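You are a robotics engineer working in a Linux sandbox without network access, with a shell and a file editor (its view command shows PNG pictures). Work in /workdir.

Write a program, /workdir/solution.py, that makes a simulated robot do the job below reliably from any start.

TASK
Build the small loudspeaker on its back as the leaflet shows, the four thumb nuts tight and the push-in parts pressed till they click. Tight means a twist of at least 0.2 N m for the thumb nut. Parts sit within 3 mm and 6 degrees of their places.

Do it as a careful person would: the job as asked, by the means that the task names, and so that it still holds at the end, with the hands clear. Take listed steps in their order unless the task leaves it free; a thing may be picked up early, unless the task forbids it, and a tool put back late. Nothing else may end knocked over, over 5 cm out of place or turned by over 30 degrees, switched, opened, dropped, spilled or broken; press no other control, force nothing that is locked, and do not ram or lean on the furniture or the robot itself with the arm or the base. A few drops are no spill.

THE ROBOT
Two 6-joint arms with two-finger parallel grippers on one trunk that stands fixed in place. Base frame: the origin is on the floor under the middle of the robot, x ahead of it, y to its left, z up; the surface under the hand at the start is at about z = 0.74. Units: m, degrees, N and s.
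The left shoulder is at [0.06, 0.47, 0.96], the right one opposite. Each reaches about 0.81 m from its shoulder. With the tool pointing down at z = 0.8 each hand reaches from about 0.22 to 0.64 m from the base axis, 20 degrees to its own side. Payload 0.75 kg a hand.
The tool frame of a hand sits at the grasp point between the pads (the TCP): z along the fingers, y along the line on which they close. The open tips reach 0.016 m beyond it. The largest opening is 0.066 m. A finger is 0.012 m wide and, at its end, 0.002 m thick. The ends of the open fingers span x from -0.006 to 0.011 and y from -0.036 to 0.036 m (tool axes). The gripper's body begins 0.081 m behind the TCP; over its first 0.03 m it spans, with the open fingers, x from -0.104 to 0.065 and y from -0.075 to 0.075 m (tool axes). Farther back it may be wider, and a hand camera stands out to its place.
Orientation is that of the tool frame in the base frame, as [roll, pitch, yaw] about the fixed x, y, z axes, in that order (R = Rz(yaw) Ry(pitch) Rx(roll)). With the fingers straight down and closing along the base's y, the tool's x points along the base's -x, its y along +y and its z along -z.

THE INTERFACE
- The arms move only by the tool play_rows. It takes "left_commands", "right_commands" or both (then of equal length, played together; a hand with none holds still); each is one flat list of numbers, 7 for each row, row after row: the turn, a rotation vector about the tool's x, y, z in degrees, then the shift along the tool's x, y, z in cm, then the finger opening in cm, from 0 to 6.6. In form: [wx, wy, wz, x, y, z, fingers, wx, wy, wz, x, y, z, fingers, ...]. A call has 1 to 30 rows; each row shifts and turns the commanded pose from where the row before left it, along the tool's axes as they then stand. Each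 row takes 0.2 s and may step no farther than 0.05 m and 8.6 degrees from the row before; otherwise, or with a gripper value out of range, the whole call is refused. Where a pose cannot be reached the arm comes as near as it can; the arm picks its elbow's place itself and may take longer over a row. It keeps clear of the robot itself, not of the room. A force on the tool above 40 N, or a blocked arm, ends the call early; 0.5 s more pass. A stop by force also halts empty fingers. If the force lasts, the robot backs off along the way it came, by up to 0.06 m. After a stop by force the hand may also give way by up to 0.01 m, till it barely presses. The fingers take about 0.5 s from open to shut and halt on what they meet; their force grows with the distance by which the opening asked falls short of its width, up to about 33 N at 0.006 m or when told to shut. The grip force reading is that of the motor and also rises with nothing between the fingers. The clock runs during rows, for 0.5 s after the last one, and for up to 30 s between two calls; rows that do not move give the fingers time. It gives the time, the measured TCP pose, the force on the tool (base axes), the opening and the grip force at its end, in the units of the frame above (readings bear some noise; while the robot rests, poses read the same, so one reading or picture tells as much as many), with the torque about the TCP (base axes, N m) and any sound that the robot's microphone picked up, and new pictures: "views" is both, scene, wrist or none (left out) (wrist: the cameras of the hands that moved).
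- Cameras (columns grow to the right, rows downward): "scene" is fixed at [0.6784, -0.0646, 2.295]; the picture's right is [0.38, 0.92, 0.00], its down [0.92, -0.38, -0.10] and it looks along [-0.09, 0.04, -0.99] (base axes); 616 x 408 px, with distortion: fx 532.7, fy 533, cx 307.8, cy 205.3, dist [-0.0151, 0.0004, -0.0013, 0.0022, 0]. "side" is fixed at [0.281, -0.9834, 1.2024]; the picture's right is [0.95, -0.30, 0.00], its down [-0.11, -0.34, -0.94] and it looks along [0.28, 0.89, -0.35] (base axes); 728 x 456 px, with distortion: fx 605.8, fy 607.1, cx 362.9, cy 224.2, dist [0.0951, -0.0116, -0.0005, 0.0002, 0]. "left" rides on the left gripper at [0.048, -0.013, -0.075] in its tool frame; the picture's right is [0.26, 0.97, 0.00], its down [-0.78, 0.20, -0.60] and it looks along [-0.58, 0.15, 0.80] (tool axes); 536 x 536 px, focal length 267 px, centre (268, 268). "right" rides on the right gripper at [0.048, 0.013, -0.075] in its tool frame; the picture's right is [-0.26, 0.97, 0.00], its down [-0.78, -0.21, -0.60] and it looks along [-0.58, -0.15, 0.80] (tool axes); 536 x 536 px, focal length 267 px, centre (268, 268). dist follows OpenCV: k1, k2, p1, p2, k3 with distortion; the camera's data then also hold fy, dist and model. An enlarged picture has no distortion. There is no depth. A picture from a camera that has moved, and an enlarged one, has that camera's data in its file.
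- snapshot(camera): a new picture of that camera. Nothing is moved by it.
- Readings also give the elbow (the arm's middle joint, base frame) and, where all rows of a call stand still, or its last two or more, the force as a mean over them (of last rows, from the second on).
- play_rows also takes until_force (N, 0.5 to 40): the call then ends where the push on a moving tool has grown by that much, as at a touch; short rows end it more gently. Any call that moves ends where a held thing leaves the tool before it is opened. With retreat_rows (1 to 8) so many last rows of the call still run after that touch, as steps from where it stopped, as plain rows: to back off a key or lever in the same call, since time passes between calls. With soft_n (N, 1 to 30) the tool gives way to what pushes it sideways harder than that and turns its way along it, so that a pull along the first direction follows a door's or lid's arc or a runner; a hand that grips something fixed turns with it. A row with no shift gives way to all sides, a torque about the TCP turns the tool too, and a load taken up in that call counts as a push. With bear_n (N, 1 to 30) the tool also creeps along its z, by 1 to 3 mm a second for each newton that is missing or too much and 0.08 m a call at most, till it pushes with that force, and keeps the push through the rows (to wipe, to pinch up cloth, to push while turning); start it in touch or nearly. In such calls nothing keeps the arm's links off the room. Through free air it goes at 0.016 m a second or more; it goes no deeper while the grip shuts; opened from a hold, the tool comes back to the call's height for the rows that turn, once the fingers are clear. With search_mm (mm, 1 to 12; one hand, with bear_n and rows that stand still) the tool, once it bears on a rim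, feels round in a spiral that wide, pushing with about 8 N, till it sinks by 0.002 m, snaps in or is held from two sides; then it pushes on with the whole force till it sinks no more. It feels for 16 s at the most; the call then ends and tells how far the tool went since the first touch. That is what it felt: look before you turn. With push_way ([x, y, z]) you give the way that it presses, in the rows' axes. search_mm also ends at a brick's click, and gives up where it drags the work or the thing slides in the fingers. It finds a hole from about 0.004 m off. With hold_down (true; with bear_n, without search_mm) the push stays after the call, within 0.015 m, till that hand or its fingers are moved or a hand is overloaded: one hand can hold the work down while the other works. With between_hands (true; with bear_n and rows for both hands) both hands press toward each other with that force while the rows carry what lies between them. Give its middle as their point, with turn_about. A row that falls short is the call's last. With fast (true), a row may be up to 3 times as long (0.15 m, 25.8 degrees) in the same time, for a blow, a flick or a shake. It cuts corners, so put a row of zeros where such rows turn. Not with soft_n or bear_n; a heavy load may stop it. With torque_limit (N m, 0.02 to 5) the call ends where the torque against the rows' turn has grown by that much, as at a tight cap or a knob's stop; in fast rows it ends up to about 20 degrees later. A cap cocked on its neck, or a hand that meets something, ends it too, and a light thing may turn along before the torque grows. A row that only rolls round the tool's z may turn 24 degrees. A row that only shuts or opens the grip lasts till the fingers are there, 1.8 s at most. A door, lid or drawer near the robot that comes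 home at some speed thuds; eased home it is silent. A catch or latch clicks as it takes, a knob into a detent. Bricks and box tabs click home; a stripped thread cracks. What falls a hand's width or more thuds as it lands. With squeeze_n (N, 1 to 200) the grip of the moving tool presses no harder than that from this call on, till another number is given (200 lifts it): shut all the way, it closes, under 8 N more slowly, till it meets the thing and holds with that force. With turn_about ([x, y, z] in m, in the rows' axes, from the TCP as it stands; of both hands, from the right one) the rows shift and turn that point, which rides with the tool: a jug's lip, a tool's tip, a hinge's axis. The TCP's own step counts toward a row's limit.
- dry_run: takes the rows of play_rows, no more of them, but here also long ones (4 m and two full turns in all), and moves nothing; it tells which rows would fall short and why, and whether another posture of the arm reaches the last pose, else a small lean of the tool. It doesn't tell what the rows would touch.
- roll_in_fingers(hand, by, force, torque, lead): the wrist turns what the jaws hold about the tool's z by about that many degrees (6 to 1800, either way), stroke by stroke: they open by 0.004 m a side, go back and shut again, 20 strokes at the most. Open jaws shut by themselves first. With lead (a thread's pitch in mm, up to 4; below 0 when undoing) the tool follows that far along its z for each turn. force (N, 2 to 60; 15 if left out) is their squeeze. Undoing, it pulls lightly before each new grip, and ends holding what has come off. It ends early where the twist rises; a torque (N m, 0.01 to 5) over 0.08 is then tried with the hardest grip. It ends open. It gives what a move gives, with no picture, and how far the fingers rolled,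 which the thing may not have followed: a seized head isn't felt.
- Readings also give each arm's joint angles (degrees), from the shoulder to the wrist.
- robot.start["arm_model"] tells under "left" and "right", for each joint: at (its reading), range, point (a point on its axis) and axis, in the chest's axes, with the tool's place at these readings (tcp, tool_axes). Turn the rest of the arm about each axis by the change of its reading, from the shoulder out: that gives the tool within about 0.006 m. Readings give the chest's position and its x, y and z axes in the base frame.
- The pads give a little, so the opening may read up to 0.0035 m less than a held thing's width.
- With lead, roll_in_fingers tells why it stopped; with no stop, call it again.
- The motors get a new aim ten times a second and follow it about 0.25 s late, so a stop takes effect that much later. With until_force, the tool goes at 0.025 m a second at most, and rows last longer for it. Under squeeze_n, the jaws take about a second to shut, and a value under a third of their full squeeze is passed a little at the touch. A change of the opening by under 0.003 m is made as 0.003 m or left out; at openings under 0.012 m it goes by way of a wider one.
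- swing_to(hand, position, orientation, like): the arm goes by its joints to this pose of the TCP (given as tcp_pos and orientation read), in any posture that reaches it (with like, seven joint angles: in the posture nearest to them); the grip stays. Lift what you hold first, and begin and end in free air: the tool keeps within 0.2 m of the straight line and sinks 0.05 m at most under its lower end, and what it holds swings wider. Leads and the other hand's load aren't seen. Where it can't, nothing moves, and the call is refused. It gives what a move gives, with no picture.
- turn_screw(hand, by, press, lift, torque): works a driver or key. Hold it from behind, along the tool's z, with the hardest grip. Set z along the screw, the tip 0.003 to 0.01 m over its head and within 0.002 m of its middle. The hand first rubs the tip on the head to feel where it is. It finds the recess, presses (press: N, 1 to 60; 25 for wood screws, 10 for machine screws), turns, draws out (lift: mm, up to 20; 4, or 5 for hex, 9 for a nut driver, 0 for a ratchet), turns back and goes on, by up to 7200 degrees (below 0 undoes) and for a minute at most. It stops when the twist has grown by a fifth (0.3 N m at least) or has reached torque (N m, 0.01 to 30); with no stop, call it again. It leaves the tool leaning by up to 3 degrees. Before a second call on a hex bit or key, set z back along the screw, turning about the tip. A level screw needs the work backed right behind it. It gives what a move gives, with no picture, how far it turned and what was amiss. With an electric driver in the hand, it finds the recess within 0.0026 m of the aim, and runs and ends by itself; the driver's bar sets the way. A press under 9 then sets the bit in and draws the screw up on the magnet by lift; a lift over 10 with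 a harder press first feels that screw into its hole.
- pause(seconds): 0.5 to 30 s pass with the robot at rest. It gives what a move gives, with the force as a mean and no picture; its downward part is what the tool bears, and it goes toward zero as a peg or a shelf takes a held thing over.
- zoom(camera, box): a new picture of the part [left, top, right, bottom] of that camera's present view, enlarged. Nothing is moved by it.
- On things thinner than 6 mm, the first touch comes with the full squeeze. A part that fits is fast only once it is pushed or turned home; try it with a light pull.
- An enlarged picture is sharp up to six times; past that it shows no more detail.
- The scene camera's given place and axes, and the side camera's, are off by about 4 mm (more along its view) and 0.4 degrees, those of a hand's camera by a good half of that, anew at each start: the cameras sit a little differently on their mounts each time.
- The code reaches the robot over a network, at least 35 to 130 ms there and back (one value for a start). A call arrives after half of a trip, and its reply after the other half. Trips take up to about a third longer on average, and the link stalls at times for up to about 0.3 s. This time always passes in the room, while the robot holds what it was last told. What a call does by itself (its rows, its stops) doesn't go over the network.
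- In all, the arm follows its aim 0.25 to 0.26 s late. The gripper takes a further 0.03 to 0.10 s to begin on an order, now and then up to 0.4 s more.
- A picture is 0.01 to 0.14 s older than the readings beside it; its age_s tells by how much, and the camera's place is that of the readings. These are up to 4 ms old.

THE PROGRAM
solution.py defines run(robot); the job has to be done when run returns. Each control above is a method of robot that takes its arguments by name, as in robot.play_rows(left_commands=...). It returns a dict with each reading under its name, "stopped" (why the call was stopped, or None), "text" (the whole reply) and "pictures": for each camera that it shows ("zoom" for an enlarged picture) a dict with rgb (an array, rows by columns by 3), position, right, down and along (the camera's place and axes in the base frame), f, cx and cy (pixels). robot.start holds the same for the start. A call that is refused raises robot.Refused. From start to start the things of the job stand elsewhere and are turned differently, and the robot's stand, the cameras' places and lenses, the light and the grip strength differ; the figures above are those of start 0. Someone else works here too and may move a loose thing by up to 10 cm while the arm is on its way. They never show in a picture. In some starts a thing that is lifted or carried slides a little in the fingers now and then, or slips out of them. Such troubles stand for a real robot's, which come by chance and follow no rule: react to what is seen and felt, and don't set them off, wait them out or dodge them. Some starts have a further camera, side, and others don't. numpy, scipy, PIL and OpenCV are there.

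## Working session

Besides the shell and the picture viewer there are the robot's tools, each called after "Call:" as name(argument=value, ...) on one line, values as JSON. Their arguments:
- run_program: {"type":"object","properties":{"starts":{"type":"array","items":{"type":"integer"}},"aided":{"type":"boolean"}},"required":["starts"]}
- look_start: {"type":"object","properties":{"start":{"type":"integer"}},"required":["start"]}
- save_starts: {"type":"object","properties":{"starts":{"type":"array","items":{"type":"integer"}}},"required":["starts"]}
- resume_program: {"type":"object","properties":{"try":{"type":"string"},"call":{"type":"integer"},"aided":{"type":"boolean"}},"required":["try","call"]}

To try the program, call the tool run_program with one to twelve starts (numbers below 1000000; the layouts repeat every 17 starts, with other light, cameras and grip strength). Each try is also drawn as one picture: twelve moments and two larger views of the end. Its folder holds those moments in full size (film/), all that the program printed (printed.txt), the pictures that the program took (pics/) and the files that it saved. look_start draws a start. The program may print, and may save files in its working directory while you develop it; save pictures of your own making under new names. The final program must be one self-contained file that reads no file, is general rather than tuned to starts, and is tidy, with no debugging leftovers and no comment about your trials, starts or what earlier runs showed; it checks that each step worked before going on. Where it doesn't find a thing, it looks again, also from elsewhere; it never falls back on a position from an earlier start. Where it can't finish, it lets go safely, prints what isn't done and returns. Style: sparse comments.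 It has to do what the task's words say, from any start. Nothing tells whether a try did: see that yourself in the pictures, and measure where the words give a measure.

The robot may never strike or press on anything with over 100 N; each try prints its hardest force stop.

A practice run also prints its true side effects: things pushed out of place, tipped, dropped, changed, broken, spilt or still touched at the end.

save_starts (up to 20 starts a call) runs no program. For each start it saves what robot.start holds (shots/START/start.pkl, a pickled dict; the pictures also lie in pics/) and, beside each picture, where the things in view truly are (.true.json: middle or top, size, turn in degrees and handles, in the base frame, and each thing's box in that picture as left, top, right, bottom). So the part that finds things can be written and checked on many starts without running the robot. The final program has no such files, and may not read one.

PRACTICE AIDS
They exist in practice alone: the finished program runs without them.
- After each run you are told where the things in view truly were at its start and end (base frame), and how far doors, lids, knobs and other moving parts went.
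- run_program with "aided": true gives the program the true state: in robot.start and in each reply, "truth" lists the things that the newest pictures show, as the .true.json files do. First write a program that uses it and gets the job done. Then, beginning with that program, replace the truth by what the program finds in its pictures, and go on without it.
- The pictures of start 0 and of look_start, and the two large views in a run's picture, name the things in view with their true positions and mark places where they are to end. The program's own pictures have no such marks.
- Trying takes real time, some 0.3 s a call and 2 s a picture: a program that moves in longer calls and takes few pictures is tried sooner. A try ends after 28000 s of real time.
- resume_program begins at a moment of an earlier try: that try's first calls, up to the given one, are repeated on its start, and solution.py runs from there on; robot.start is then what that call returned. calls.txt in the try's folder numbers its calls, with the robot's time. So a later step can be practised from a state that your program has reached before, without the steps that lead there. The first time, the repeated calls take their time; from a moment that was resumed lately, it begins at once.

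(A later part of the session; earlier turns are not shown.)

```bash
cd /workdir; ls; wc src/*; cat src/j_job.py
```

```text
build.py
crop.py
dev.py
dev_models.py
ed.py
lg.sh
lib0.py
mont.py
pics
runs
shots
showfits.py
sim_plan.py
smoke.py
solution.py
src
src_old1
src_old2
src_old3
src_old4
start0
t1.py
t10.py
t11.py
t12.py
t13.py
t2.py
t20.py
t21.py
t22.py
t23.py
t24.py
t25.py
t26.py
t27.py
t28.py
t3.py
t30.py
t31.py
t32.py
t33.py
t34.py
t35.py
t36.py
t37.py
t4.py
t5.py
t6.py
t7.py
t8.py
t9.py
t_survey.py
tr.sh
x0.py
x1.py
x2.py
x3.py
x4.py
x5.py
x6.py
x7.py
x8.py
   117    339   2609 src/a_geom.py
   106    866   6110 src/b_shape.py
   180   1410   9337 src/c_parts.py
   163   1334  10036 src/d_view.py
    33    264   1679 src/e_kin.py
   278   1772  14511 src/f_arm.py
   290   2000  15889 src/g_plan.py
   204   1571  12435 src/h_survey.py
   599   3234  29452 src/j_job.py
    76    521   4275 src/z_debug.py
  2046  13311 106333 total


# ---------------------------------------------------------------- the job

class Job:
    def __init__(self, robot):
        self.robot, self.sounds = robot, []
        self.arms = [Arm(robot, side, self.sounds) for side in HANDS]
        self.bench, self.calibration = Bench(self.arms), Calibration(self.arms)
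        self.cabinet = self.anchor = None
        self.surveyed, self.done, self.turned = False, 0, 0
        self.upset = set()  # kinds of part that may have fallen

    @property
    def clicked(self):
        return SEATS[self.done][0] in PUSH_IN and self.sounds[-1:] not in ([], ["pop"])

    def nearest(self, point):
        return min(self.arms, key=lambda arm: arm.radius(point))

    # ------------------------------------------------------------ moving about

    def park(self, arm):
        if not arm.parked:
            inward = -np.sign(arm.shoulder[1])
            T = pose(arm.shoulder + (0, 0.29 * inward, 0.03), turn(EZ * inward * 90 * DEG) @ DOWN)
            self.travel(arm, T, 0)
            arm.parked = True

    def travel(self, arm, T, above=0.06):
        """Takes the tool over everything in between to a place above T."""
        if T[0, 3] > STAND[0]:
            self.park(self.arms[arm is self.arms[0]])
        cloud = hand_cloud(arm.gap if arm.load else arm.opening)
        if arm.load:
            cloud = np.vstack([cloud, apply(arm.hold, arm.load.cloud)])
        here = arm.pose
        for height in np.arange(0.76, 1.06, 0.012):
            start = arm.drawn_in(shifted(here, EZ * max(0, height - here[2, 3])))
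            end = arm.drawn_in(shifted(T, EZ * max(above, height - T[2, 3])))
            qa, qb = inverse(arm.side, start), inverse(arm.side, end)
            steps = int(np.abs((qb - qa) * (1, 1, 1, 0.5, 0.5, 0.5)).max() / (3 * DEG)) + 2
            way = (apply(forward(arm.side, q)[0], cloud) for q in np.linspace(qa, qb, steps))
            if all(X[:, 2].min() > TABLE + 0.03 and self.bench.clearance(np.vstack([X, X - 0.016 * EZ]), [arm.load]) > 0.012
                   for X in way):
                break
        arm.rise(start[2, 3] - here[2, 3] - 0.008)
        arm.swing(end)
        self.surveyed = False

    # ------------------------------------------------------------ looking

    def survey(self, kinds=STOCK):
        """Finds the cabinet and the loose parts from overhead."""
        for arm in self.arms:
            self.park(arm)
        view, bench = overhead_view(self.robot, self.calibration.scene), self.bench
        cv2.imwrite(f"survey_{CALLS[0]}.png", np.uint8(view.rgb[:, :, ::-1]))  #D
        survey, before = Survey(view), bench.parts
        bench.parts = [part for part in before if part.fitted or part is self.cabinet]
        for lost in (arm.lost for arm in self.arms):
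            if lost and lost.kind == "baffle" and bench.missing("baffle"):
                bench.parts += survey.find_leaning(lost, before)
        if self.cabinet is None or not self.see_work(view):
            self.find_work(survey)
        for part in bench.parts:
            survey.explain(part)
        for kind in kinds:
            if bench.missing(kind):
                bench.parts += survey.find(kind, bench.missing(kind), STOCK[kind][1], 0.005 * (kind == "baffle"))
        for kind in self.upset - {"baffle"}:
            if bench.missing(kind):
                bench.parts += survey.find(kind, 1, TIPPED.get(kind, ()))
            if bench.missing(kind):
                height = FIRST_TOUCH["block"] if self.anchor is self.cabinet else FACE
                work = [part for part in bench.parts if part.fitted or part is self.cabinet]
                bench.parts += survey.find_on_work(kind, self.cabinet, height * MM, work, np.array(SEATS[self.done][1]) * MM)
        bench.clutter = survey.clutter()
        bench.unseen = next((part.footprint for part in bench.loose("baffle")), None)
        self.surveyed = True

    def find_work(self, survey):
        """Searches the whole overhead view for the cabinet; where something covers it, it is left where it was."""
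        height = RIM * MM * (self.anchor is not self.cabinet)
        kind = self.anchor.kind if self.anchor else "cabinet"
        worth, T = max(survey.candidates(kind, resting(kind, 0, height), 1), key=lambda f: f[0], default=(0, None))
        if self.cabinet is None:
            if worth < 1:
                raise Trouble("the cabinet is not to be seen")
            self.cabinet = self.anchor = Part(kind, T)
            self.bench.parts = [self.cabinet]
        if worth > 0.6:
            before = self.calibration.work
            self.calibration.work = flat_pose(*T[:2, 3], TABLE + height, bearing(T[:3, 0]))
            self.set_work(self.calibration.work)
            if not self.see_work(survey.view, ((10, 3),), 0.6) and worth < 1:
                self.calibration.work = before
                self.set_work(before)

    def search(self, kind):
        """Looks over the table for a missing part with the hands' cameras."""
        for arm, angle, reach in itertools.product(self.arms, (60, 25, -10), (0.3, 0.48)):
            toward = -np.sign(arm.shoulder[1]) * angle * DEG
            p = arm.shoulder + level(toward) * reach
            self.travel(arm, pose((p[0], p[1], TABLE + 0.25), turn(EZ * toward) @ turn(EY * 10 * DEG) @ DOWN), 0)
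            view = arm.look()
            eye = view.camera[:3, 3]
            survey = Survey(flattened([view], eye, eye[:2] + [[-0.22], [0.22]]))
            for part in self.bench.parts:
                survey.explain(part)
            self.bench.parts += survey.find(kind, 1, STOCK[kind][1])
            if self.bench.loose(kind):
                return
        raise Trouble(f"no loose {kind} is to be seen")

    def search_seat(self, kind, seat):
        """Looks whether a part that is missing from the table has stayed in or on its seat."""
        part = Part(kind, self.cabinet.pose @ pose(seat))
        view = self.view_from(self.nearest(part.place), part.place, 0.17)
        self.see_work(view, ((0, 0), (6, 2)))
        T, others = self.cabinet.pose @ pose(seat), self.bench.others(view, part)
        fit = max((view.find(part.shape, shifted(T, EZ * height), spread(4, 4, 3, 5, 5, 5), others)
                   for height in np.arange(0.001, FIRST_TOUCH[kind] * MM - seat[2] + 0.002, 0.006)), key=lambda f: f.quality)
        log("AT SEAT", kind, fit.quality, *mmdeg(offset(fit.pose, T)))  #D
        if fit.quality > 0.62:
            part.pose, part.seat = fit.pose, inv(self.cabinet.pose) @ fit.pose
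            self.bench.parts.append(part)

    def see_work(self, view, doubts=((0, 0), (6, 2), (25, 12)), least=0.5):
        """Finds the cabinet, or the baffle once that covers it."""
        T = self.calibration.see_work(view, self.anchor.shape, self.bench.others(view, self.anchor), doubts, least)
        if T is not None:
            self.set_work(T)
        return T is not None

    def set_work(self, T):
        self.cabinet.pose = T if self.anchor is self.cabinet else T @ inv(self.anchor.seat)
        for part in self.bench.parts:
            if part.seat is not None:
                part.pose = self.cabinet.pose @ part.seat

    def see_part(self, view, part):
        flat = part.kind != "baffle" and part.seat is None
        loose = spread(6, 6, 1.2, 0.6, 0.6, 5) if flat else spread(6, 6, 6, 5, 5, 5)
        fit = view.find(part.shape, part.pose, loose + self.calibration.doubt(view, part.place), self.bench.others(view, part))
        if fit.quality > 0.5:
            part.pose = fit.pose
        return fit.quality > 0.5

    def see_load(self, view):
        """Finds where the held part sits in the fingers; it may have slid or swivelled since it was taken."""
        arm, part = view.arm, view.arm.load
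        part.pose = expected = arm.pose @ arm.taken
        pads, axes = apply(arm.pose, PAD), arm.pose[:3, :3]
        A, others = carry(part.place - pads) @ both(axes), self.bench.others(view, part)
        fit = view.find(part.shape, expected, A @ spread(1.2, 0.5, 1, 1, 1.5, 1) @ A.T, others, 0.5)
        for swivel in (0, 10, -10, 22, -22):
            if fit.quality < (0.5 if swivel else 0.75):
                guess = pose(pads, turn(axes[:, 1] * swivel * DEG)) @ shifted(expected, -pads)
                slid = view.find(part.shape, guess, A @ spread(4, 0.8, 4, 3, 8, 3) @ A.T, others)
                if slid.quality > max(fit.quality + 0.12, 0.55):
                    fit, arm.taken = slid, inv(arm.pose) @ slid.pose
                    log("SLID", *mmdeg(offset(fit.pose, expected)))  #D
        if fit.quality > 0.45:
            arm.hold = inv(arm.pose) @ fit.pose
            log("hold", part.kind, (arm.hold[:3, 3] * 1000).round(1), arm.hold[:3, 2])  #D
        if fit.quality <= 0.45: log("LOAD NOT SEEN")  #D
        part.pose = arm.pose @ arm.hold

    def calibrate(self, arm):
        """Looks at the cabinet from a few sides, which tells the errors of the arm's joints."""
        toward = bearing(self.cabinet.place - arm.shoulder)
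        reach = min(0.5, arm.radius(self.cabinet.place) - 0.06)
        views, seen = [], 0
        for back, aside, spin, tilt in ((0.04, 0, 0, 0), (0, 0.13, -60, 12), (0, -0.13, 60, 12), (0.1, 0, 20, -12)):
            p = arm.shoulder + level(toward) * (reach - back) + level(toward + 90 * DEG) * aside
            R = turn(EZ * (toward + spin * DEG)) @ turn(EY * tilt * DEG) @ DOWN
            self.travel(arm, pose((p[0], p[1], TABLE + 0.21), R), 0)
            views.append(arm.look())
            seen += self.see_work(views[-1], ((0, 0), (6, 2)), 0.6)
        if seen < 2:
            raise Trouble(f"the {arm.side} hand's camera does not find the cabinet")
        self.calibration.see_fingers(views)

    def view_from(self, arm, point, height):
        toward = bearing(point - arm.shoulder)
        p = point - level(toward) * (height - 0.15)
        self.travel(arm, pose((p[0], p[1], TABLE + height), turn(EZ * toward) @ DOWN), 0)
        return arm.look()

    # ------------------------------------------------------------ handling

    def take(self, part, grasp):
        arm, grip = grasp.arm, grasp.grip
        arm.set_fingers(grip.opening)
        aimed = part.pose @ grasp.taking
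        height = max(0.04, apply(part.pose, part.cloud)[:, 2].max() - aimed[2, 3] + 0.035)
        self.travel(arm, aimed, height + 0.025)
        arm.descend(arm.drawn_in(shifted(aimed, EZ * height)), 0.005)
        view = arm.look()
        if not (self.see_work(view) if part is self.cabinet else self.see_part(view, part)):
            raise Trouble(f"the {part.kind} is not where it was")
        T = part.pose @ grasp.taking
        for _ in range(3):
            miss = arm.descend(T)
            if norm(miss[:2]) < (0.0015 if part.kind == "nut" else 0.002) and abs(miss[2]) < 0.002:
                break
        arm.set_fingers(0, grip.squeeze)
        log("GRIP", part.kind, "gap", arm.gap * 1000, "width", grip.width * 1000)  #D
        if not -0.008 < arm.gap - grip.width < 0.004:
            raise Trouble(f"the fingers did not close on the {part.kind}")
        slip = inv(T) @ arm.pose
        arm.hold = arm.taken = inv(grasp.tool @ pose(slip[:3, 3] * (1, 0, 1), slip[:3, :3]))
        arm.load, arm.grasp, arm.origin, arm.snags, part.seat = part, grasp, part.pose, 0, None
        for other in self.arms:
            other.lost = None

    def lift(self, arm):
        arm.unstretch()
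        arm.rise(0.03)
        self.see_load(arm.look())

    def let_go(self, arm):
        part, arm.load = arm.load, None
        part.pose = arm.pose @ arm.hold
        arm.set_fingers(arm.grasp.grip.opening)
        arm.rise(max(0.02, apply(part.pose, part.cloud)[:, 2].max() - arm.pose[2, 3] + 0.025))

    def put_down(self, arm, rest):
        part = arm.load
        self.travel(arm, rest @ inv(arm.hold))
        self.see_load(arm.look())
        T = rest @ inv(arm.hold)
        if arm.strain(T) == np.inf:
            T = arm.drawn_in(rest @ arm.grasp.tool)
        arm.descend(shifted(T, EZ * 0.012), 0.008)
        for _ in range(2):
            if arm.pose[2, 3] - T[2, 3] > 0.002:
                arm.lower(arm.pose[2, 3] - T[2, 3], 0.004)
        self.let_go(arm)
        part.pose = pose((*part.place[:2], rest[2, 3]), rest[:3, :3])

    def make_room(self, area, site, spared=None):
        """Takes the loose parts out of an area; tells whether there were any."""
        bench = self.bench
        parts = [part for part in bench.in_the_way(area) if part is not spared]
        bench.reserved.append(area)
        for part in parts:
            seats = [np.array(seat) * MM for kind, seat in SEATS if kind == part.kind]
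            if part in bench.in_the_way(area):
                self.relay(part, site, {arm for seat in seats for arm in bench.fitters(part.kind, site, seat)})
        bench.reserved.pop()
        return bool(parts)

    def relay(self, part, site, fitters):
        """Sets a part down where it is easier to fit to the cabinet at its site."""
        for _ in range(3):
            plan = self.bench.relay(part, fitters)
            if plan is None:
                raise Trouble(f"no hand can get at the {part.kind}")
            grasp, rest = plan
            if part.kind != "baffle" or not self.make_room(Part(part.kind, rest).footprint, site, part):
                break
        log("RELAY", part.kind, grasp.arm.side, "tilt", grasp.tilt / DEG, "pen", grasp.grip.penalty, part.place, rest[:3, 3], rest[:3, 2])  #D
        self.take(part, grasp)
        self.lift(grasp.arm)
        self.put_down(grasp.arm, rest)
        part.visited.append(part.place)

    def clear_hands(self):
        """Sets back whatever a hand still holds, and lifts the hands."""
        for arm in self.arms:
            if arm.load and (arm.load is self.cabinet or arm.load.seat is not None or arm.snags > 1):
                self.let_go(arm)
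            elif arm.load:
                arm.snags += 1
                arm.rise(0.03)
                self.put_down(arm, arm.origin)
            elif not arm.parked:
                arm.set_fingers(max(arm.opening, arm.gap + 0.012))
< truncated lines 356-362 >
...rasp.tool)), arm.gap
        arm.play(*((first @ arm.aim(T @ grasp.tool), 0.012) for T in way[1:]))
        for k in range(4):
            pads, lag = apply(arm.pose, PAD), -np.sign(arm.twist) * np.arctan((arm.gap - shut) / 0.016)
            arm.hold = inv(arm.pose) @ flat_pose(*pads, lag) @ shifted(arm.pose @ arm.taken, -pads)
            T = way[-1] @ inv(arm.hold)
            miss = offset(T, arm.pose) * (1, 1, 0, 0, 0, 1)
            log("LAG", lag / DEG, *mmdeg(miss))  #D
            if k == 3 or norm(miss[:2]) + 0.1 * abs(miss[5]) < 0.005 or abs(lag) > 30 * DEG or arm.strain(T) == np.inf:
                break
            arm.play((nudged(arm.command, miss), 0.008))
        self.let_go(arm)
        cabinet.pose = self.calibration.work = flat_pose(*cabinet.place[:2], TABLE, bearing(cabinet.pose[:3, 0]))
        self.calibration.loosen(12, 6)
        if not self.see_work(self.view_from(arm, cabinet.place, 0.21)):
            raise Trouble("the cabinet is not where it was")

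    def move_cabinet(self):
        """Draws the cabinet over the table to where both hands reach it."""
        cabinet, bench = self.cabinet, self.bench
        for hauls in range(6):
            site = bench.site(cabinet, 0.3 + 0.5 * hauls)
            miss = offset(site, cabinet.pose)
            log("CABINET miss", miss[:3] * 1000, miss[5] / DEG)  #D
            if norm(miss[:2]) < 0.006 and abs(miss[5]) < 3 * DEG:
                return
            self.make_room(bench.swept(cabinet, site), site)
            plan = bench.haul(cabinet, shifted(site, EX * 0.008 * (abs(miss[5]) > 20 * DEG)))
            if plan is None:
                break
            log("HAUL", plan[0].arm.side, plan[0].grip.point, plan[0].tilt / DEG, len(plan[1]))  #D
            self.haul(*plan)
            truth_of(self, "cabinet")  #D
        raise Trouble("the cabinet could not be drawn within reach")

    def fetch(self, kind, seat):
        """Takes up a part so that it can be seated; gives the arm and the part's pose in the cabinet."""
        bench = self.bench
        fitters = bench.fitters(kind, self.cabinet.pose, seat)
        for _ in range(8):
            part = min(bench.loose(kind), key=lambda p: (p.seat is None, bench.work_left(p.place, p.pose[:3, 2], fitters)))
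            grasp = bench.direct(part, self.cabinet.pose, seat)
            if grasp is not None:
                log("INSTALL", kind, grasp.arm.side, part.place)  #D
                self.take(part, grasp)
                self.lift(grasp.arm)
                return grasp.arm, bench.seat_for(part, grasp, self.cabinet.pose, seat)[1]
            self.relay(part, self.cabinet.pose, fitters)
        raise Trouble(f"the {kind} could not be brought within reach")

    # ------------------------------------------------------------ fitting

    def see_miss(self, arm, S):
        """Looks how far the load is off a pose in the cabinet's frame."""
        view = arm.look()
        self.see_load(view)
        if arm.load.kind == "baffle":
            self.see_work(view, ((0, 0), (3, 1)), 0.6)
        elif not self.see_work(view):
            raise Trouble("the cabinet is not where it was")
        miss = offset(arm.pose @ arm.hold, self.cabinet.pose @ S)
        log("MISS", arm.load.kind, *mmdeg(miss))  #D
        truth_of(self, arm.load.kind, arm.load.place)  #D
        return miss

    def align(self, arm, S):
        """Holds the load just above its seat, lined up by the hand's camera."""
        gap = 0.008 if arm.weight else 0.005
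        hover = shifted(S, EZ * (FIRST_TOUCH[arm.load.kind] * MM + gap - S[2, 3]))
        self.travel(arm, self.cabinet.pose @ hover @ inv(arm.hold), 0.04)
        for k in range(7):
            miss = self.see_miss(arm, hover)
            if k == 6 or k and norm(miss[:2]) < 0.0006 + 0.00015 * k and 0.001 - gap < miss[2] < 0.008:
                return
            arm.descend(self.cabinet.pose @ hover @ inv(arm.hold), learning=1 / (1 + 0.5 * k))

    def height_of_load(self, arm, S):
        return (inv(self.cabinet.pose @ S) @ arm.pose @ arm.hold)[2, 3]

    def feed(self, arm, S, height, limit):
        """Lowers the load to a height over its seat, wiggling it if it stays above the limit."""
        kind = arm.load.kind
        arm.lower(self.height_of_load(arm, S) - height, 0.004)
        log("FED", kind, self.height_of_load(arm, S) * 1000, "limit", limit * 1000)  #D
        for size in (0.003, 0.0055):
            if self.height_of_load(arm, S) > limit:
                arm.lower(0, 0.002)
                arm.wiggle(size, TWIST.get(kind, 0) * DEG)
                log("WIGGLED", kind, self.height_of_load(arm, S) * 1000)  #D
        if self.height_of_load(arm, S) > limit and arm.load.round:
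            arm.bear(20, 2, search_mm=3)
            log("SEARCHED", kind, self.height_of_load(arm, S) * 1000)  #D
        return self.height_of_load(arm, S) < limit + 0.0015 * (kind == "block")

    def enter(self, arm, S):
        """Brings the load past the rim of its seat."""
        rim = FIRST_TOUCH[arm.load.kind] * MM - S[2, 3]
        self.align(arm, S)
        if self.feed(arm, S, rim - 0.002, max(rim - 0.0035, 0.0015)):
            arm.load.seat = S
        return arm.load.seat is not None

    def withdraw(self, arm):
        log("AGAIN")  #D
        arm.load.seat = None
        arm.rise(0.025)
        self.calibration.loosen(1.5, 0.5)

    def lay_in(self, arm, S):
        part = arm.load
        for _ in range(4):
            if self.enter(arm, S) and self.feed(arm, S, 0, 0.002):
                miss = self.see_miss(arm, S)
                if miss[2] < 0.004 and norm(miss[3:5]) < 1.2 * part.slant:
                    return self.let_go(arm)
            self.withdraw(arm)
        raise Trouble(f"the {part.kind} does not go down into its place")

    def push_in(self, arm, S):
        if not any(self.enter(arm, S) or self.withdraw(arm) for _ in range(3)):
            raise Trouble(f"the {arm.load.kind} does not go into its place")
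        arm.lower(self.height_of_load(arm, S) - 0.004, 0.004)
        log("SUNK", self.height_of_load(arm, S) * 1000)  #D
        for force in (14, 28):
            if not self.clicked:
                arm.bear(force, 12)
                log("PRESSED", force, self.height_of_load(arm, S) * 1000)  #D
        self.let_go(arm)

    def hover_over(self, arm, T, height):
        """Brings the empty hand above a tool pose in the cabinet's frame and looks where the cabinet is."""
        self.travel(arm, self.cabinet.pose @ T, height + 0.02)
        arm.descend(shifted(self.cabinet.pose @ T, EZ * height), 0.005)
        if not self.see_work(arm.look()):
            raise Trouble("the cabinet is not where it was")
        arm.descend(self.cabinet.pose @ T)

    def press_on_top(self, arm, part, angle):
        """Presses a part home with the fingertips."""
        top, opening = np.array(PUSH_IN[part.kind]) * MM
        self.calibration.loosen(1.5, 0.5)
        arm.set_fingers(opening)
        T = arm.upright_at(apply(part.pose, EZ * top) + EZ * (TIP[2] + 0.006), angle)
        self.hover_over(arm, inv(self.cabinet.pose) @ T, 0.02)
        arm.bear(30, 16)
        log("TOP PRESSED", (arm.pose[2, 3] - T[2, 3] + 0.006) * 1000)  #D
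        arm.rise(0.03)

    def start_nut(self, arm, S):
        """Sets a nut on its stud and starts it with one stroke of the wrist."""
        for _ in range(4):
            self.align(arm, S)
            arm.lower(self.height_of_load(arm, S) - 0.006, 0.002)
            log("FED nut", self.height_of_load(arm, S) * 1000)  #D
            arm.load.seat = S
            arm.roll(STROKE, 22.5, about=np.clip(arm.hold[0, 3], -0.007, 0.007), squeeze_n=20)
            if norm(self.see_miss(arm, S)[:2]) < 0.0022:
                arm.load, self.turned = None, 2 * STROKE
                return
            self.withdraw(arm)
        raise Trouble("the nut does not go onto its stud")

    def regrip(self, arm, point, angle, bias):
        """Rolls the open hand back round a nut and centres it there; gives the correction that this took."""
        arm.opening, sinking = 0.04, EZ * 0.004 * (angle == -STROKE)
        for swing in (0, 60, 0, 60, 0):
            start = shifted(arm.aim(arm.upright_at(point, arm.wrist_angle), arm.ROLLING), bias + sinking)
            arm.roll(angle + swing, 22.5, start)
            error = point - apply(arm.pose, EX * PAD[0])
            log("err", error * 1000, "bias", bias * 1000)  #D
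            bias = np.clip(bias + error * (0.5, 0.5, 0.5 if error[2] > 0 else 0.3), -0.012, 0.012)
            if not swing and norm(error[:2]) < 0.003 and abs(error[2]) < 0.0045:
                break
        arm.opening = 0
        return bias

    def tighten(self, arm, seat):
        """Runs a nut down stroke by stroke, the last ones slowly, till it has resisted twice."""
        bias, resisted = np.zeros(3), False
        for _ in range(20):
            point = apply(self.cabinet.pose, seat + EZ * (0.0198 + 0.0008 * max(0, THREAD - self.turned) / 360))
            slow = resisted or self.turned > FREE_RUN
            span, step, squeeze, limit = (70, 5, 200, 0.25) if slow else (STROKE, 22.5, 15, 0.2)
            bias = self.regrip(arm, point, -span, bias)
            stopped = arm.roll(span, step, squeeze_n=squeeze, torque_limit=limit)
            went = arm.wrist_angle + span
            log("STROKE", self.turned, went, stopped, arm.twist, arm.gap * 1000)  #D
            if arm.gap < 0.02:
                raise Trouble("the fingers lost the nut")
            self.turned += went
            if stopped:
                arm.set_fingers(0.04)
                if resisted and went < 45:
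                    return arm.rise(0.035)
                arm.swing(shifted(arm.upright_at(point, arm.wrist_angle), bias), arm.ROLLING)
            resisted = stopped
        raise Trouble("the nut does not come tight")

    def check_seated(self, arm, part, S):
        """Takes a click as proof that a part sits in its place, or else looks."""
        view, part.pose, part.seat = arm.look(), self.cabinet.pose @ S, S
        if part.kind == "baffle":
            self.anchor, self.calibration.work, part.fitted = part, self.calibration.work @ S, True
            self.cabinet.shape = SHAPES["covered"]
        self.calibration.loosen(1.5, 0.5)
        self.see_work(view)
        T, others = self.cabinet.pose @ S, self.bench.others(view, part)
        fit = view.find(part.shape, T, spread(1, 1, 2, 2, 2, 2), others)
        if fit.quality < 0.6:
            fit = max(fit, view.find(part.shape, T, spread(4, 4, 5, 6, 6, 6), others), key=lambda f: f.quality)
        miss, leeway = part.miss(fit.pose, T), 2 if part.kind == "nut" else 1
        log("SEATED", part.kind, fit.quality, *mmdeg(miss), self.sounds)  #D
        truth_of(self, part.kind, part.place); truth_of(self, "cabinet")  #D
        sits = (fit.quality > 0.5 / leeway and norm(miss[:2]) < 0.004 and miss[2] < 0.0018 * leeway
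                and norm(miss[3:5]) < part.slant)
        if not (sits or self.clicked):
            raise Trouble(f"the {part.kind} does not sit in its place")
        if part.kind in PUSH_IN and not self.clicked:
            print(f"The {part.kind} sits in its place, but was not heard to click.")
        part.fitted = True

    def locate(self, kind, seat):
        """Makes sure that a part for this seat is known; one that has clicked is in the seat."""
        bench = self.bench
        if self.clicked:
            bench.parts = [part for part in bench.parts if part.kind != kind or part.fitted or part.seat is None]
            bench.parts.append(Part(kind, self.cabinet.pose @ pose(seat), pose(seat)))
        if bench.missing(kind) and not self.surveyed:
            self.survey()
        if bench.missing(kind) and not any(part.seat is not None for part in bench.loose(kind)):
            self.search_seat(kind, seat)
        if not bench.loose(kind) and kind not in self.upset:
            self.upset.add(kind)
            self.survey()
        if not bench.loose(kind):
            self.search(kind)

    def install(self, kind, seat):
        if self.anchor.kind == kind:
            return
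        self.locate(kind, seat)
        if kind == "baffle" and cramped(self.cabinet):
            self.move_cabinet()
        part = next((p for p in self.bench.loose(kind) if p.begun(seat)), None)
        if part is not None:
            arm, S = self.nearest(part.place), pose(seat)
            if kind == "nut":
                arm.set_fingers(0.04)
                self.hover_over(arm, inv(self.cabinet.pose) @ arm.upright_at(part.place + EZ * 0.022, 0), 0.03)
            elif self.clicked:
                self.view_from(arm, part.place, 0.17)
        else:
            arm, S = self.fetch(kind, seat)
            part = arm.load
            (self.start_nut if kind == "nut" else self.push_in if kind in PUSH_IN else self.lay_in)(arm, S)
        if kind == "nut":
            self.tighten(arm, seat)
        for angle in (0, 60, -60):
            if kind in PUSH_IN and not self.clicked:
                self.press_on_top(arm, part, angle)
                log("TOP CLICK" if self.clicked else "NO CLICK")  #D
        self.check_seated(arm, part, S)

    # ------------------------------------------------------------ the whole

    def persist(self, step, *args, tries=6):
        """Does a step; after a mishap it frees the hands, looks afresh and does it again."""
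        for attempt in range(tries):
            try:
                if attempt:
                    self.clear_hands()
                    self.survey()
                return step(*args)
            except (Trouble, self.robot.Refused) as trouble:
                log("TROUBLE", trouble, traceback.format_exc().splitlines()[-9:-2])  #D
                self.bench.reserved, reason = [], trouble
                self.upset |= {arm.lost.kind for arm in self.arms if arm.lost} - {"cabinet"}
        raise Trouble(reason)

    def prepare(self):
        self.persist(self.survey, ())
        for arm in self.arms:
            self.persist(self.calibrate, arm)
        self.persist(self.survey)
        checkpoint(self, "surveyed")  #D
        self.persist(self.move_cabinet)

    def assemble(self):
        for kind, seat in SEATS[self.done:]:
            checkpoint(self, kind)  #D
            self.sounds.clear()
            self.persist(self.install, kind, np.array(seat) * MM)
            self.done += 1

    def leave(self):
        for _ in range(3):
            try:
                self.clear_hands()
                for arm in self.arms:
                    self.park(arm)
                return
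            except (Trouble, self.robot.Refused) as trouble:
                print(f"Trouble in clearing the hands: {trouble}")


def run(robot):
    job = Job(robot)
    try:
        job.prepare()
        job.assemble()
    except Trouble as trouble:
        print(f"Not done ({trouble}): " + ", ".join(kind for kind, _ in SEATS[job.done:]))
    job.leave()
```

```bash
cd /workdir; cat src/f_arm.py
```

```text
# ---------------------------------------------------------------- moving the arms

STILL = [0] * 6


class Arm:
    """One arm. Its methods take and give true poses; the errors of its readings are in offsets and mount."""

    # Every descent starts with the joints set off like this, so that their friction always acts the same way.
    PRELOAD = np.radians([0.6, 0, -2.2, 1.2, 2.2, 1.5])
    # How far the command leads the joints while they rise or the wrist rolls; the shoulder's is per metre of reach.
    RISING, ROLLING = np.radians([0, -5.6, -0.7, 0, 0.25, 0]), np.radians([0, -2.3, -0.45, 0, 0.1, 0])
    GIVE = np.radians([0, 0.42, 0.4, 0, 0.8, 0])  # of each joint, per N m

    def __init__(self, robot, side, sounds):
        self.robot, self.side, self.shoulder, self.sounds = robot, side, SHOULDER[side], sounds
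        self.opening, self.parked, self.snags = 0.066, False, 0
        self.load = self.lost = self.hold = self.taken = self.grasp = self.origin = None
        self.hear(robot.start)
        self.command = self.reading
        self.mount = self.stated_mount = inv(self.reading) @ camera_pose(robot.start["pictures"][side])
        self.offsets, self.lead = np.zeros(6), np.radians([-0.1, -0.3, 0.1, -0.1, -0.3, -0.2])

    def hear(self, reply):
        """Takes in a reply; tells whether the call ended early."""
        turned = Rotation.from_euler("xyz", reply[self.side + "_orientation"], degrees=True)
        self.reading = pose(reply[self.side + "_tcp_pos"], turned.as_matrix())
        self.gap, self.twist = reply[self.side + "_finger_gap"], -reply[self.side + "_ft_torque"][2]
        self.sounds += re.findall("click|snap|pop", " ".join(re.findall("heard.*", reply["text"].lower())))
        log_call(self, reply)  #D
        stopped = bool(reply["stopped"]) or "now the measured one" in reply["text"]
        if stopped:
            self.command = self.reading
        if self.load and self.opening == 0 and self.gap < self.grasp.grip.width - 0.009:
            self.load, self.lost = None, self.load
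            self.lost.pose = self.pose @ self.hold
            raise Trouble(f"the {self.lost.kind} slipped out of the fingers")
        return stopped

    @property
    def pose(self):
        return forward(self.side, inverse(self.side, self.reading) + self.offsets)[0]

    @property
    def weight(self):
        return WEIGHT.get(self.load.kind, 0) if self.load else 0

    def joints(self, T):
        return inverse(self.side, T) - self.offsets

    def sag(self, q):
        return self.GIVE * forward(self.side, q)[1][2] * self.weight

    def radius(self, p):
        return np.linalg.norm((p - self.shoulder)[..., :2], axis=-1)

    def strain(self, T, weight=0):
        """How awkward a tool pose is for this arm; infinite where it is out of range."""
        q = self.joints(T)
        if (q < LIMITS[0]).any() or (q > LIMITS[1]).any() or self.radius(T[:3, 3] - WRIST * T[:3, 2]) < 0.25:
            return np.inf
        q = q / DEG
        stretch = (min(0, q[2] + 35) / 35) ** 2 + weight * (min(0, q[2] + 25) / 60) ** 2
        return stretch + (q[3] / 90) ** 2 + (max(0, abs(q[5]) - 110) / 100) ** 2

    def drawn_in(self, T):
        """The pose itself, or one nearer to the shoulder where it is too far."""
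        w = T[:3, 3] - WRIST * T[:3, 2] - self.shoulder
        excess = norm(w[:2]) - np.sqrt((0.596 - 0.002 * self.weight) ** 2 - w[2] ** 2)
        return shifted(T, -level(bearing(w)) * max(excess, 0))

    def rows_to(self, goal, step):
        spin, shift = turn_of(self.command[:3, :3].T @ goal[:3, :3]), goal[:3, 3] - self.command[:3, 3]
        n = int(max(norm(shift) / step, norm(spin) / min(8 * DEG, 5 * step))) + 1
        rows = [[*spin / n / DEG, *shift / n * 100 @ self.command[:3, :3] @ turn(spin * k / n)] for k in range(n)]
        self.command = goal
        return rows

    def pace(self):
        """The longest row: far out and under load, the drag of faster joints reads as a large force."""
        return 0.006 if self.weight and self.radius(self.command[:3, 3]) > 0.62 else 0.05

    def play(self, *legs):
        """Moves the commanded pose through legs of (pose, metres a row)."""
        rows = [row for goal, step in legs for row in self.rows_to(goal, min(step, self.pace()))]
        for first in range(0, len(rows), 30):
            if self.send(rows[first:first + 30]):
                raise Stopped(f"the {self.side} arm was stopped")

    def send(self, rows, **options):
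        flat = [float(x) for row in rows for x in (*row, self.opening * 100)]
        return self.hear(self.robot.play_rows(**{self.side + "_commands": flat}, **options))

    def set_fingers(self, opening, squeeze=200):
        self.opening = float(np.clip(opening, 0, 0.066))
        self.send([STILL], squeeze_n=squeeze)

    def aim(self, T, lead=None):
        """The command that brings the tool to a pose, by default at the end of a descent."""
        q = self.joints(T)
        lead = self.lead if lead is None else lead * (1, self.radius(T[:3, 3]), 1, 1, 1, 1)
        return forward(self.side, q + lead + self.sag(q))[0]

    def swing(self, T, lead=np.zeros(6)):
        goal, sign = self.aim(T, lead), -1 if self.side == "left" else 1
        like = np.insert(inverse(self.side, goal) / DEG * (sign, 1, 1, sign, 1, sign) + (0, 0, 90, 0, 0, 0), 2, 0)
        angles = Rotation.from_matrix(goal[:3, :3]).as_euler("xyz", degrees=True)
        self.parked = False
        try:
            reply = self.robot.swing_to(hand=self.side, position=goal[:3, 3].tolist(),
                                        orientation=angles.tolist(), like=like.tolist())
        except self.robot.Refused:
            log("REFUSED", (inverse(self.side, self.command) / DEG).round(0), (inverse(self.side, goal) / DEG).round(0), self.command[:3, 3], goal[:3, 3])  #D
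            return self.creep(goal)
        self.command = goal
        if self.hear(reply):
            log("SWING STOPPED")  #D
            self.creep(goal)

    def creep(self, goal):
        way = np.linspace(inverse(self.side, self.command), inverse(self.side, goal), 9)
        self.play(*((forward(self.side, q)[0], 0.02) for q in way[1:]))

    def rise(self, height):
        """Lifts the tool straight up; the first leg only takes up the joints' friction."""
        if height > 0.002:
            here, step = self.pose, 0.012 if self.weight else 0.02
            top = self.drawn_in(shifted(here, EZ * (height + 0.003)))
            self.play((self.aim(here, self.RISING), 0.03), (self.aim(top, self.RISING), step))
            missing = top[2, 3] - self.pose[2, 3]
            log("rise", *mmdeg(offset(self.pose, top)))  #D
            if missing > 0.007:
                self.play((self.drawn_in(shifted(self.command, EZ * missing)), step))

    def unstretch(self):
        """Slides a heavy load inward where the arm is too straight to lift it."""
        if self.weight and self.joints(self.pose)[2] < -47 * DEG:
            self.play((shifted(self.command, 0.028 * EZ - 0.03 * level(bearing(self.pose[:3, 3] - self.shoulder))), 0.004))

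    def descend(self, T, run=0.015, learning=0.8):
        """Comes down to a pose from above, and learns by how much the joints trail."""
        goal, height = self.aim(T), run + 0.09 * self.radius(T[:3, 3]) ** 2 + 0.003 * self.weight
        top = forward(self.side, inverse(self.side, self.drawn_in(shifted(goal, EZ * height))) + self.PRELOAD)[0]
        self.play((top, 0.03), (shifted(goal, EZ * 0.014), 0.012), (goal, 0.006))
        miss, q = offset(self.pose, T), inverse(self.side, self.reading)
        trail = np.clip(inverse(self.side, self.command) - q - self.sag(q), -3 * DEG, 3 * DEG)
        self.lead = self.lead + learning * (trail - self.lead)
        log("descend miss", *mmdeg(miss), "lead", (self.lead / DEG).round(1))  #D
        return miss

    def pressing(self):
        """The way in which the command has to go for the soft arm to press straight down."""
        return unit(-EZ - 0.28 * level(bearing(self.reading[:3, 3] - self.shoulder)))

    def lower(self, depth, beyond=0.0):
        """Goes straight down toward a touch, and then presses."""
        low = shifted(self.command, -EZ * max(depth, 0))
        try:
            self.play((low, 0.004), (shifted(low, self.pressing() * beyond), 0.004))
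        except Stopped:
            self.swing(self.pose)

    def wiggle(self, size, twist):
        """Swivels the hand from the wrist in a widening spiral, turning it to and fro as well."""
        middle, wrist = self.command, pose(-EZ * WRIST)
        swivels = [np.array([size / WRIST * np.cos(k), size / WRIST * np.sin(k), twist * np.sin(0.62 * k)])
                   * (0.4 + 0.6 * k / 20) for k in range(21)]
        self.play(*((middle @ wrist @ pose(R=turn(v)) @ inv(wrist), 0.03) for v in swivels), (middle, 0.03))

    def bear(self, force, rows, **options):
        """Presses with a force, then lets the push off."""
        way = self.pressing()
        self.command = shifted(self.reading, way * force * 0.0015)
        self.send([STILL] * rows, bear_n=force, push_way=(way @ self.reading[:3, :3]).tolist(), **options)
        self.swing(self.pose)

    @property
    def wrist_angle(self):
        return inverse(self.side, self.reading)[5] / DEG

    def roll(self, angle, step, start=None, about=PAD[0], **options):
        """Turns the last joint to this angle, about a line between the pads; tells whether the twist ended it."""
        rows = [STILL] + ([] if start is None else self.rows_to(start, 0.04))
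        by, axis = angle - inverse(self.side, self.command)[5] / DEG, pose(EX * about)
        n = min(int(max(abs(by) / step, abs(by * DEG * about) / 0.0015)) + 1, 30 - len(rows))
        self.command = self.command @ axis @ flat_pose(0, 0, 0, by * DEG) @ inv(axis)
        return self.send(rows + [[0, 0, by / n, 0, 0, 0]] * n, turn_about=[float(about), 0, 0], **options)

    def upright_at(self, point, angle, about=PAD[0]):
        """The tool pointing down, with its last joint at this angle and the line between its pads through a point."""
        R = turn(EZ * (bearing(point - self.shoulder) - angle * DEG - self.offsets[5])) @ DOWN
        return pose(point - R[:, 0] * about, R)

    def look(self):
        picture = self.robot.snapshot(camera=self.side)["pictures"][self.side]
        self.reading = camera_pose(picture) @ inv(self.stated_mount)
        view = View(picture)
        self.place_view(view)
        return view

    def place_view(self, view):
        view.arm, view.camera, view.fingers = self, self.pose @ self.mount, [(fingers_shape(self.gap), self.pose)]


class Calibration:
    """A Kalman filter over both arms' joint offsets and camera mounts, the scene camera and the work."""

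    SLOTS = {"left": (slice(0, 6), slice(6, 12)), "right": (slice(12, 18), slice(18, 24))}
    SCENE, WORK = slice(24, 30), slice(30, 36)

    def __init__(self, arms):
        self.arms, self.scene, self.work = arms, np.zeros(6), np.eye(4)
        arm = [np.diag(np.square(np.radians([1.5, 1, 1, 3, 1.5, 3]))), spread(2, 2, 2.5, 0.25, 0.25, 0.25)]
        self.cov = block_diag(*arm, *arm, spread(4, 4, 8, 0.4, 0.4, 0.4), spread(0, 0, 0.3, 0.05, 0.05, 0))

    def loosen(self, shift, twist):
        self.cov[self.WORK, self.WORK] += spread(shift, shift, 0, 0, 0, twist)

    def sensitivity(self, view, point):
        """How a thing at this point seems to move in a view with each of the errors."""
        H, from_camera = np.zeros((6, len(self.cov))), carry(point - view.camera[:3, 3])
        if view.arm is None:
            H[:, self.SCENE] = -from_camera
        else:
            tool, J = forward(view.arm.side, inverse(view.arm.side, view.arm.pose))
            joints, mount = self.SLOTS[view.arm.side]
            H[:, joints], H[:, mount] = -carry(point - tool[:3, 3]) @ J, -from_camera @ both(tool[:3, :3])
        return H

    def doubt(self, view, point):
        H = self.sensitivity(view, point)
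        return H @ self.cov @ H.T

    def learn(self, view, fit, T, H, S):
        """Corrects the errors by the fit of a thing that was expected at T; gives its pose in the corrected view."""
        gain = self.cov @ H.T
        change = gain @ np.linalg.solve(S, offset(fit.pose, T))
        self.cov += np.diag((0.04 * change) ** 2) - gain @ np.linalg.solve(np.eye(6) + fit.info @ S, fit.info) @ gain.T
        self.cov = (self.cov + self.cov.T) / 2
        seen = inv(view.camera) @ fit.pose
        for arm in self.arms:
            joints, mount = self.SLOTS[arm.side]
            arm.offsets, arm.mount = arm.offsets + change[joints], nudged(arm.mount, change[mount])
        self.scene, self.work = self.scene + change[self.SCENE], nudged(self.work, change[self.WORK])
        if view.arm is None:
            view.camera = nudged(view.camera, change[self.SCENE])
        else:
            view.arm.place_view(view)
            log("offsets", view.arm.side, (view.arm.offsets / DEG).round(1), mmdeg(offset(view.arm.mount, view.arm.stated_mount))[0])  #D
        return view.camera @ seen

    def see_work(self, view, shape, others, doubts, least):
        """Seeks the work ever farther (mm, degrees) from where it was; a far fit has to be clearly the better one."""
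        H = self.sensitivity(view, self.work[:3, 3])
        H[:, self.WORK] = np.eye(6)
        S, best = H @ self.cov @ H.T + spread(0.8, 0.8, 0.8, 0.25, 0.25, 0.25), None
        for shift, twist in doubts:
            if least < 0.82:
                loose = spread(shift, shift, 0, 0, 0, twist)
                fit = view.find(shape, self.work, S + loose, others)
                best = (fit, loose) if fit.quality > least else best
                least = max(least, 0.6, fit.quality + 0.1)
        if best is not None:
            self.cov[self.WORK, self.WORK] += best[1]
            return self.learn(view, best[0], self.work, H, S + best[1])

    def see_fingers(self, views):
        """Finds the camera's mount by the fingers, which alone are dark in all of these views."""
        view, arm = views[-1], views[-1].arm
        view.rgb, view.fingers = np.max([other.rgb for other in views], axis=0), []
        H = self.sensitivity(view, arm.pose[:3, 3])
        H[:, self.SLOTS[arm.side][0]] = 0
        S = H @ self.cov @ H.T + spread(0.3, 0.2, 0.3, 0.05, 0.05, 0.05)
        fit = view.find(fingers_shape(arm.gap, False), arm.pose, S, (), 0.95)
        if fit.quality > 0.85:
            self.learn(view, fit, arm.pose, H, S)
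```

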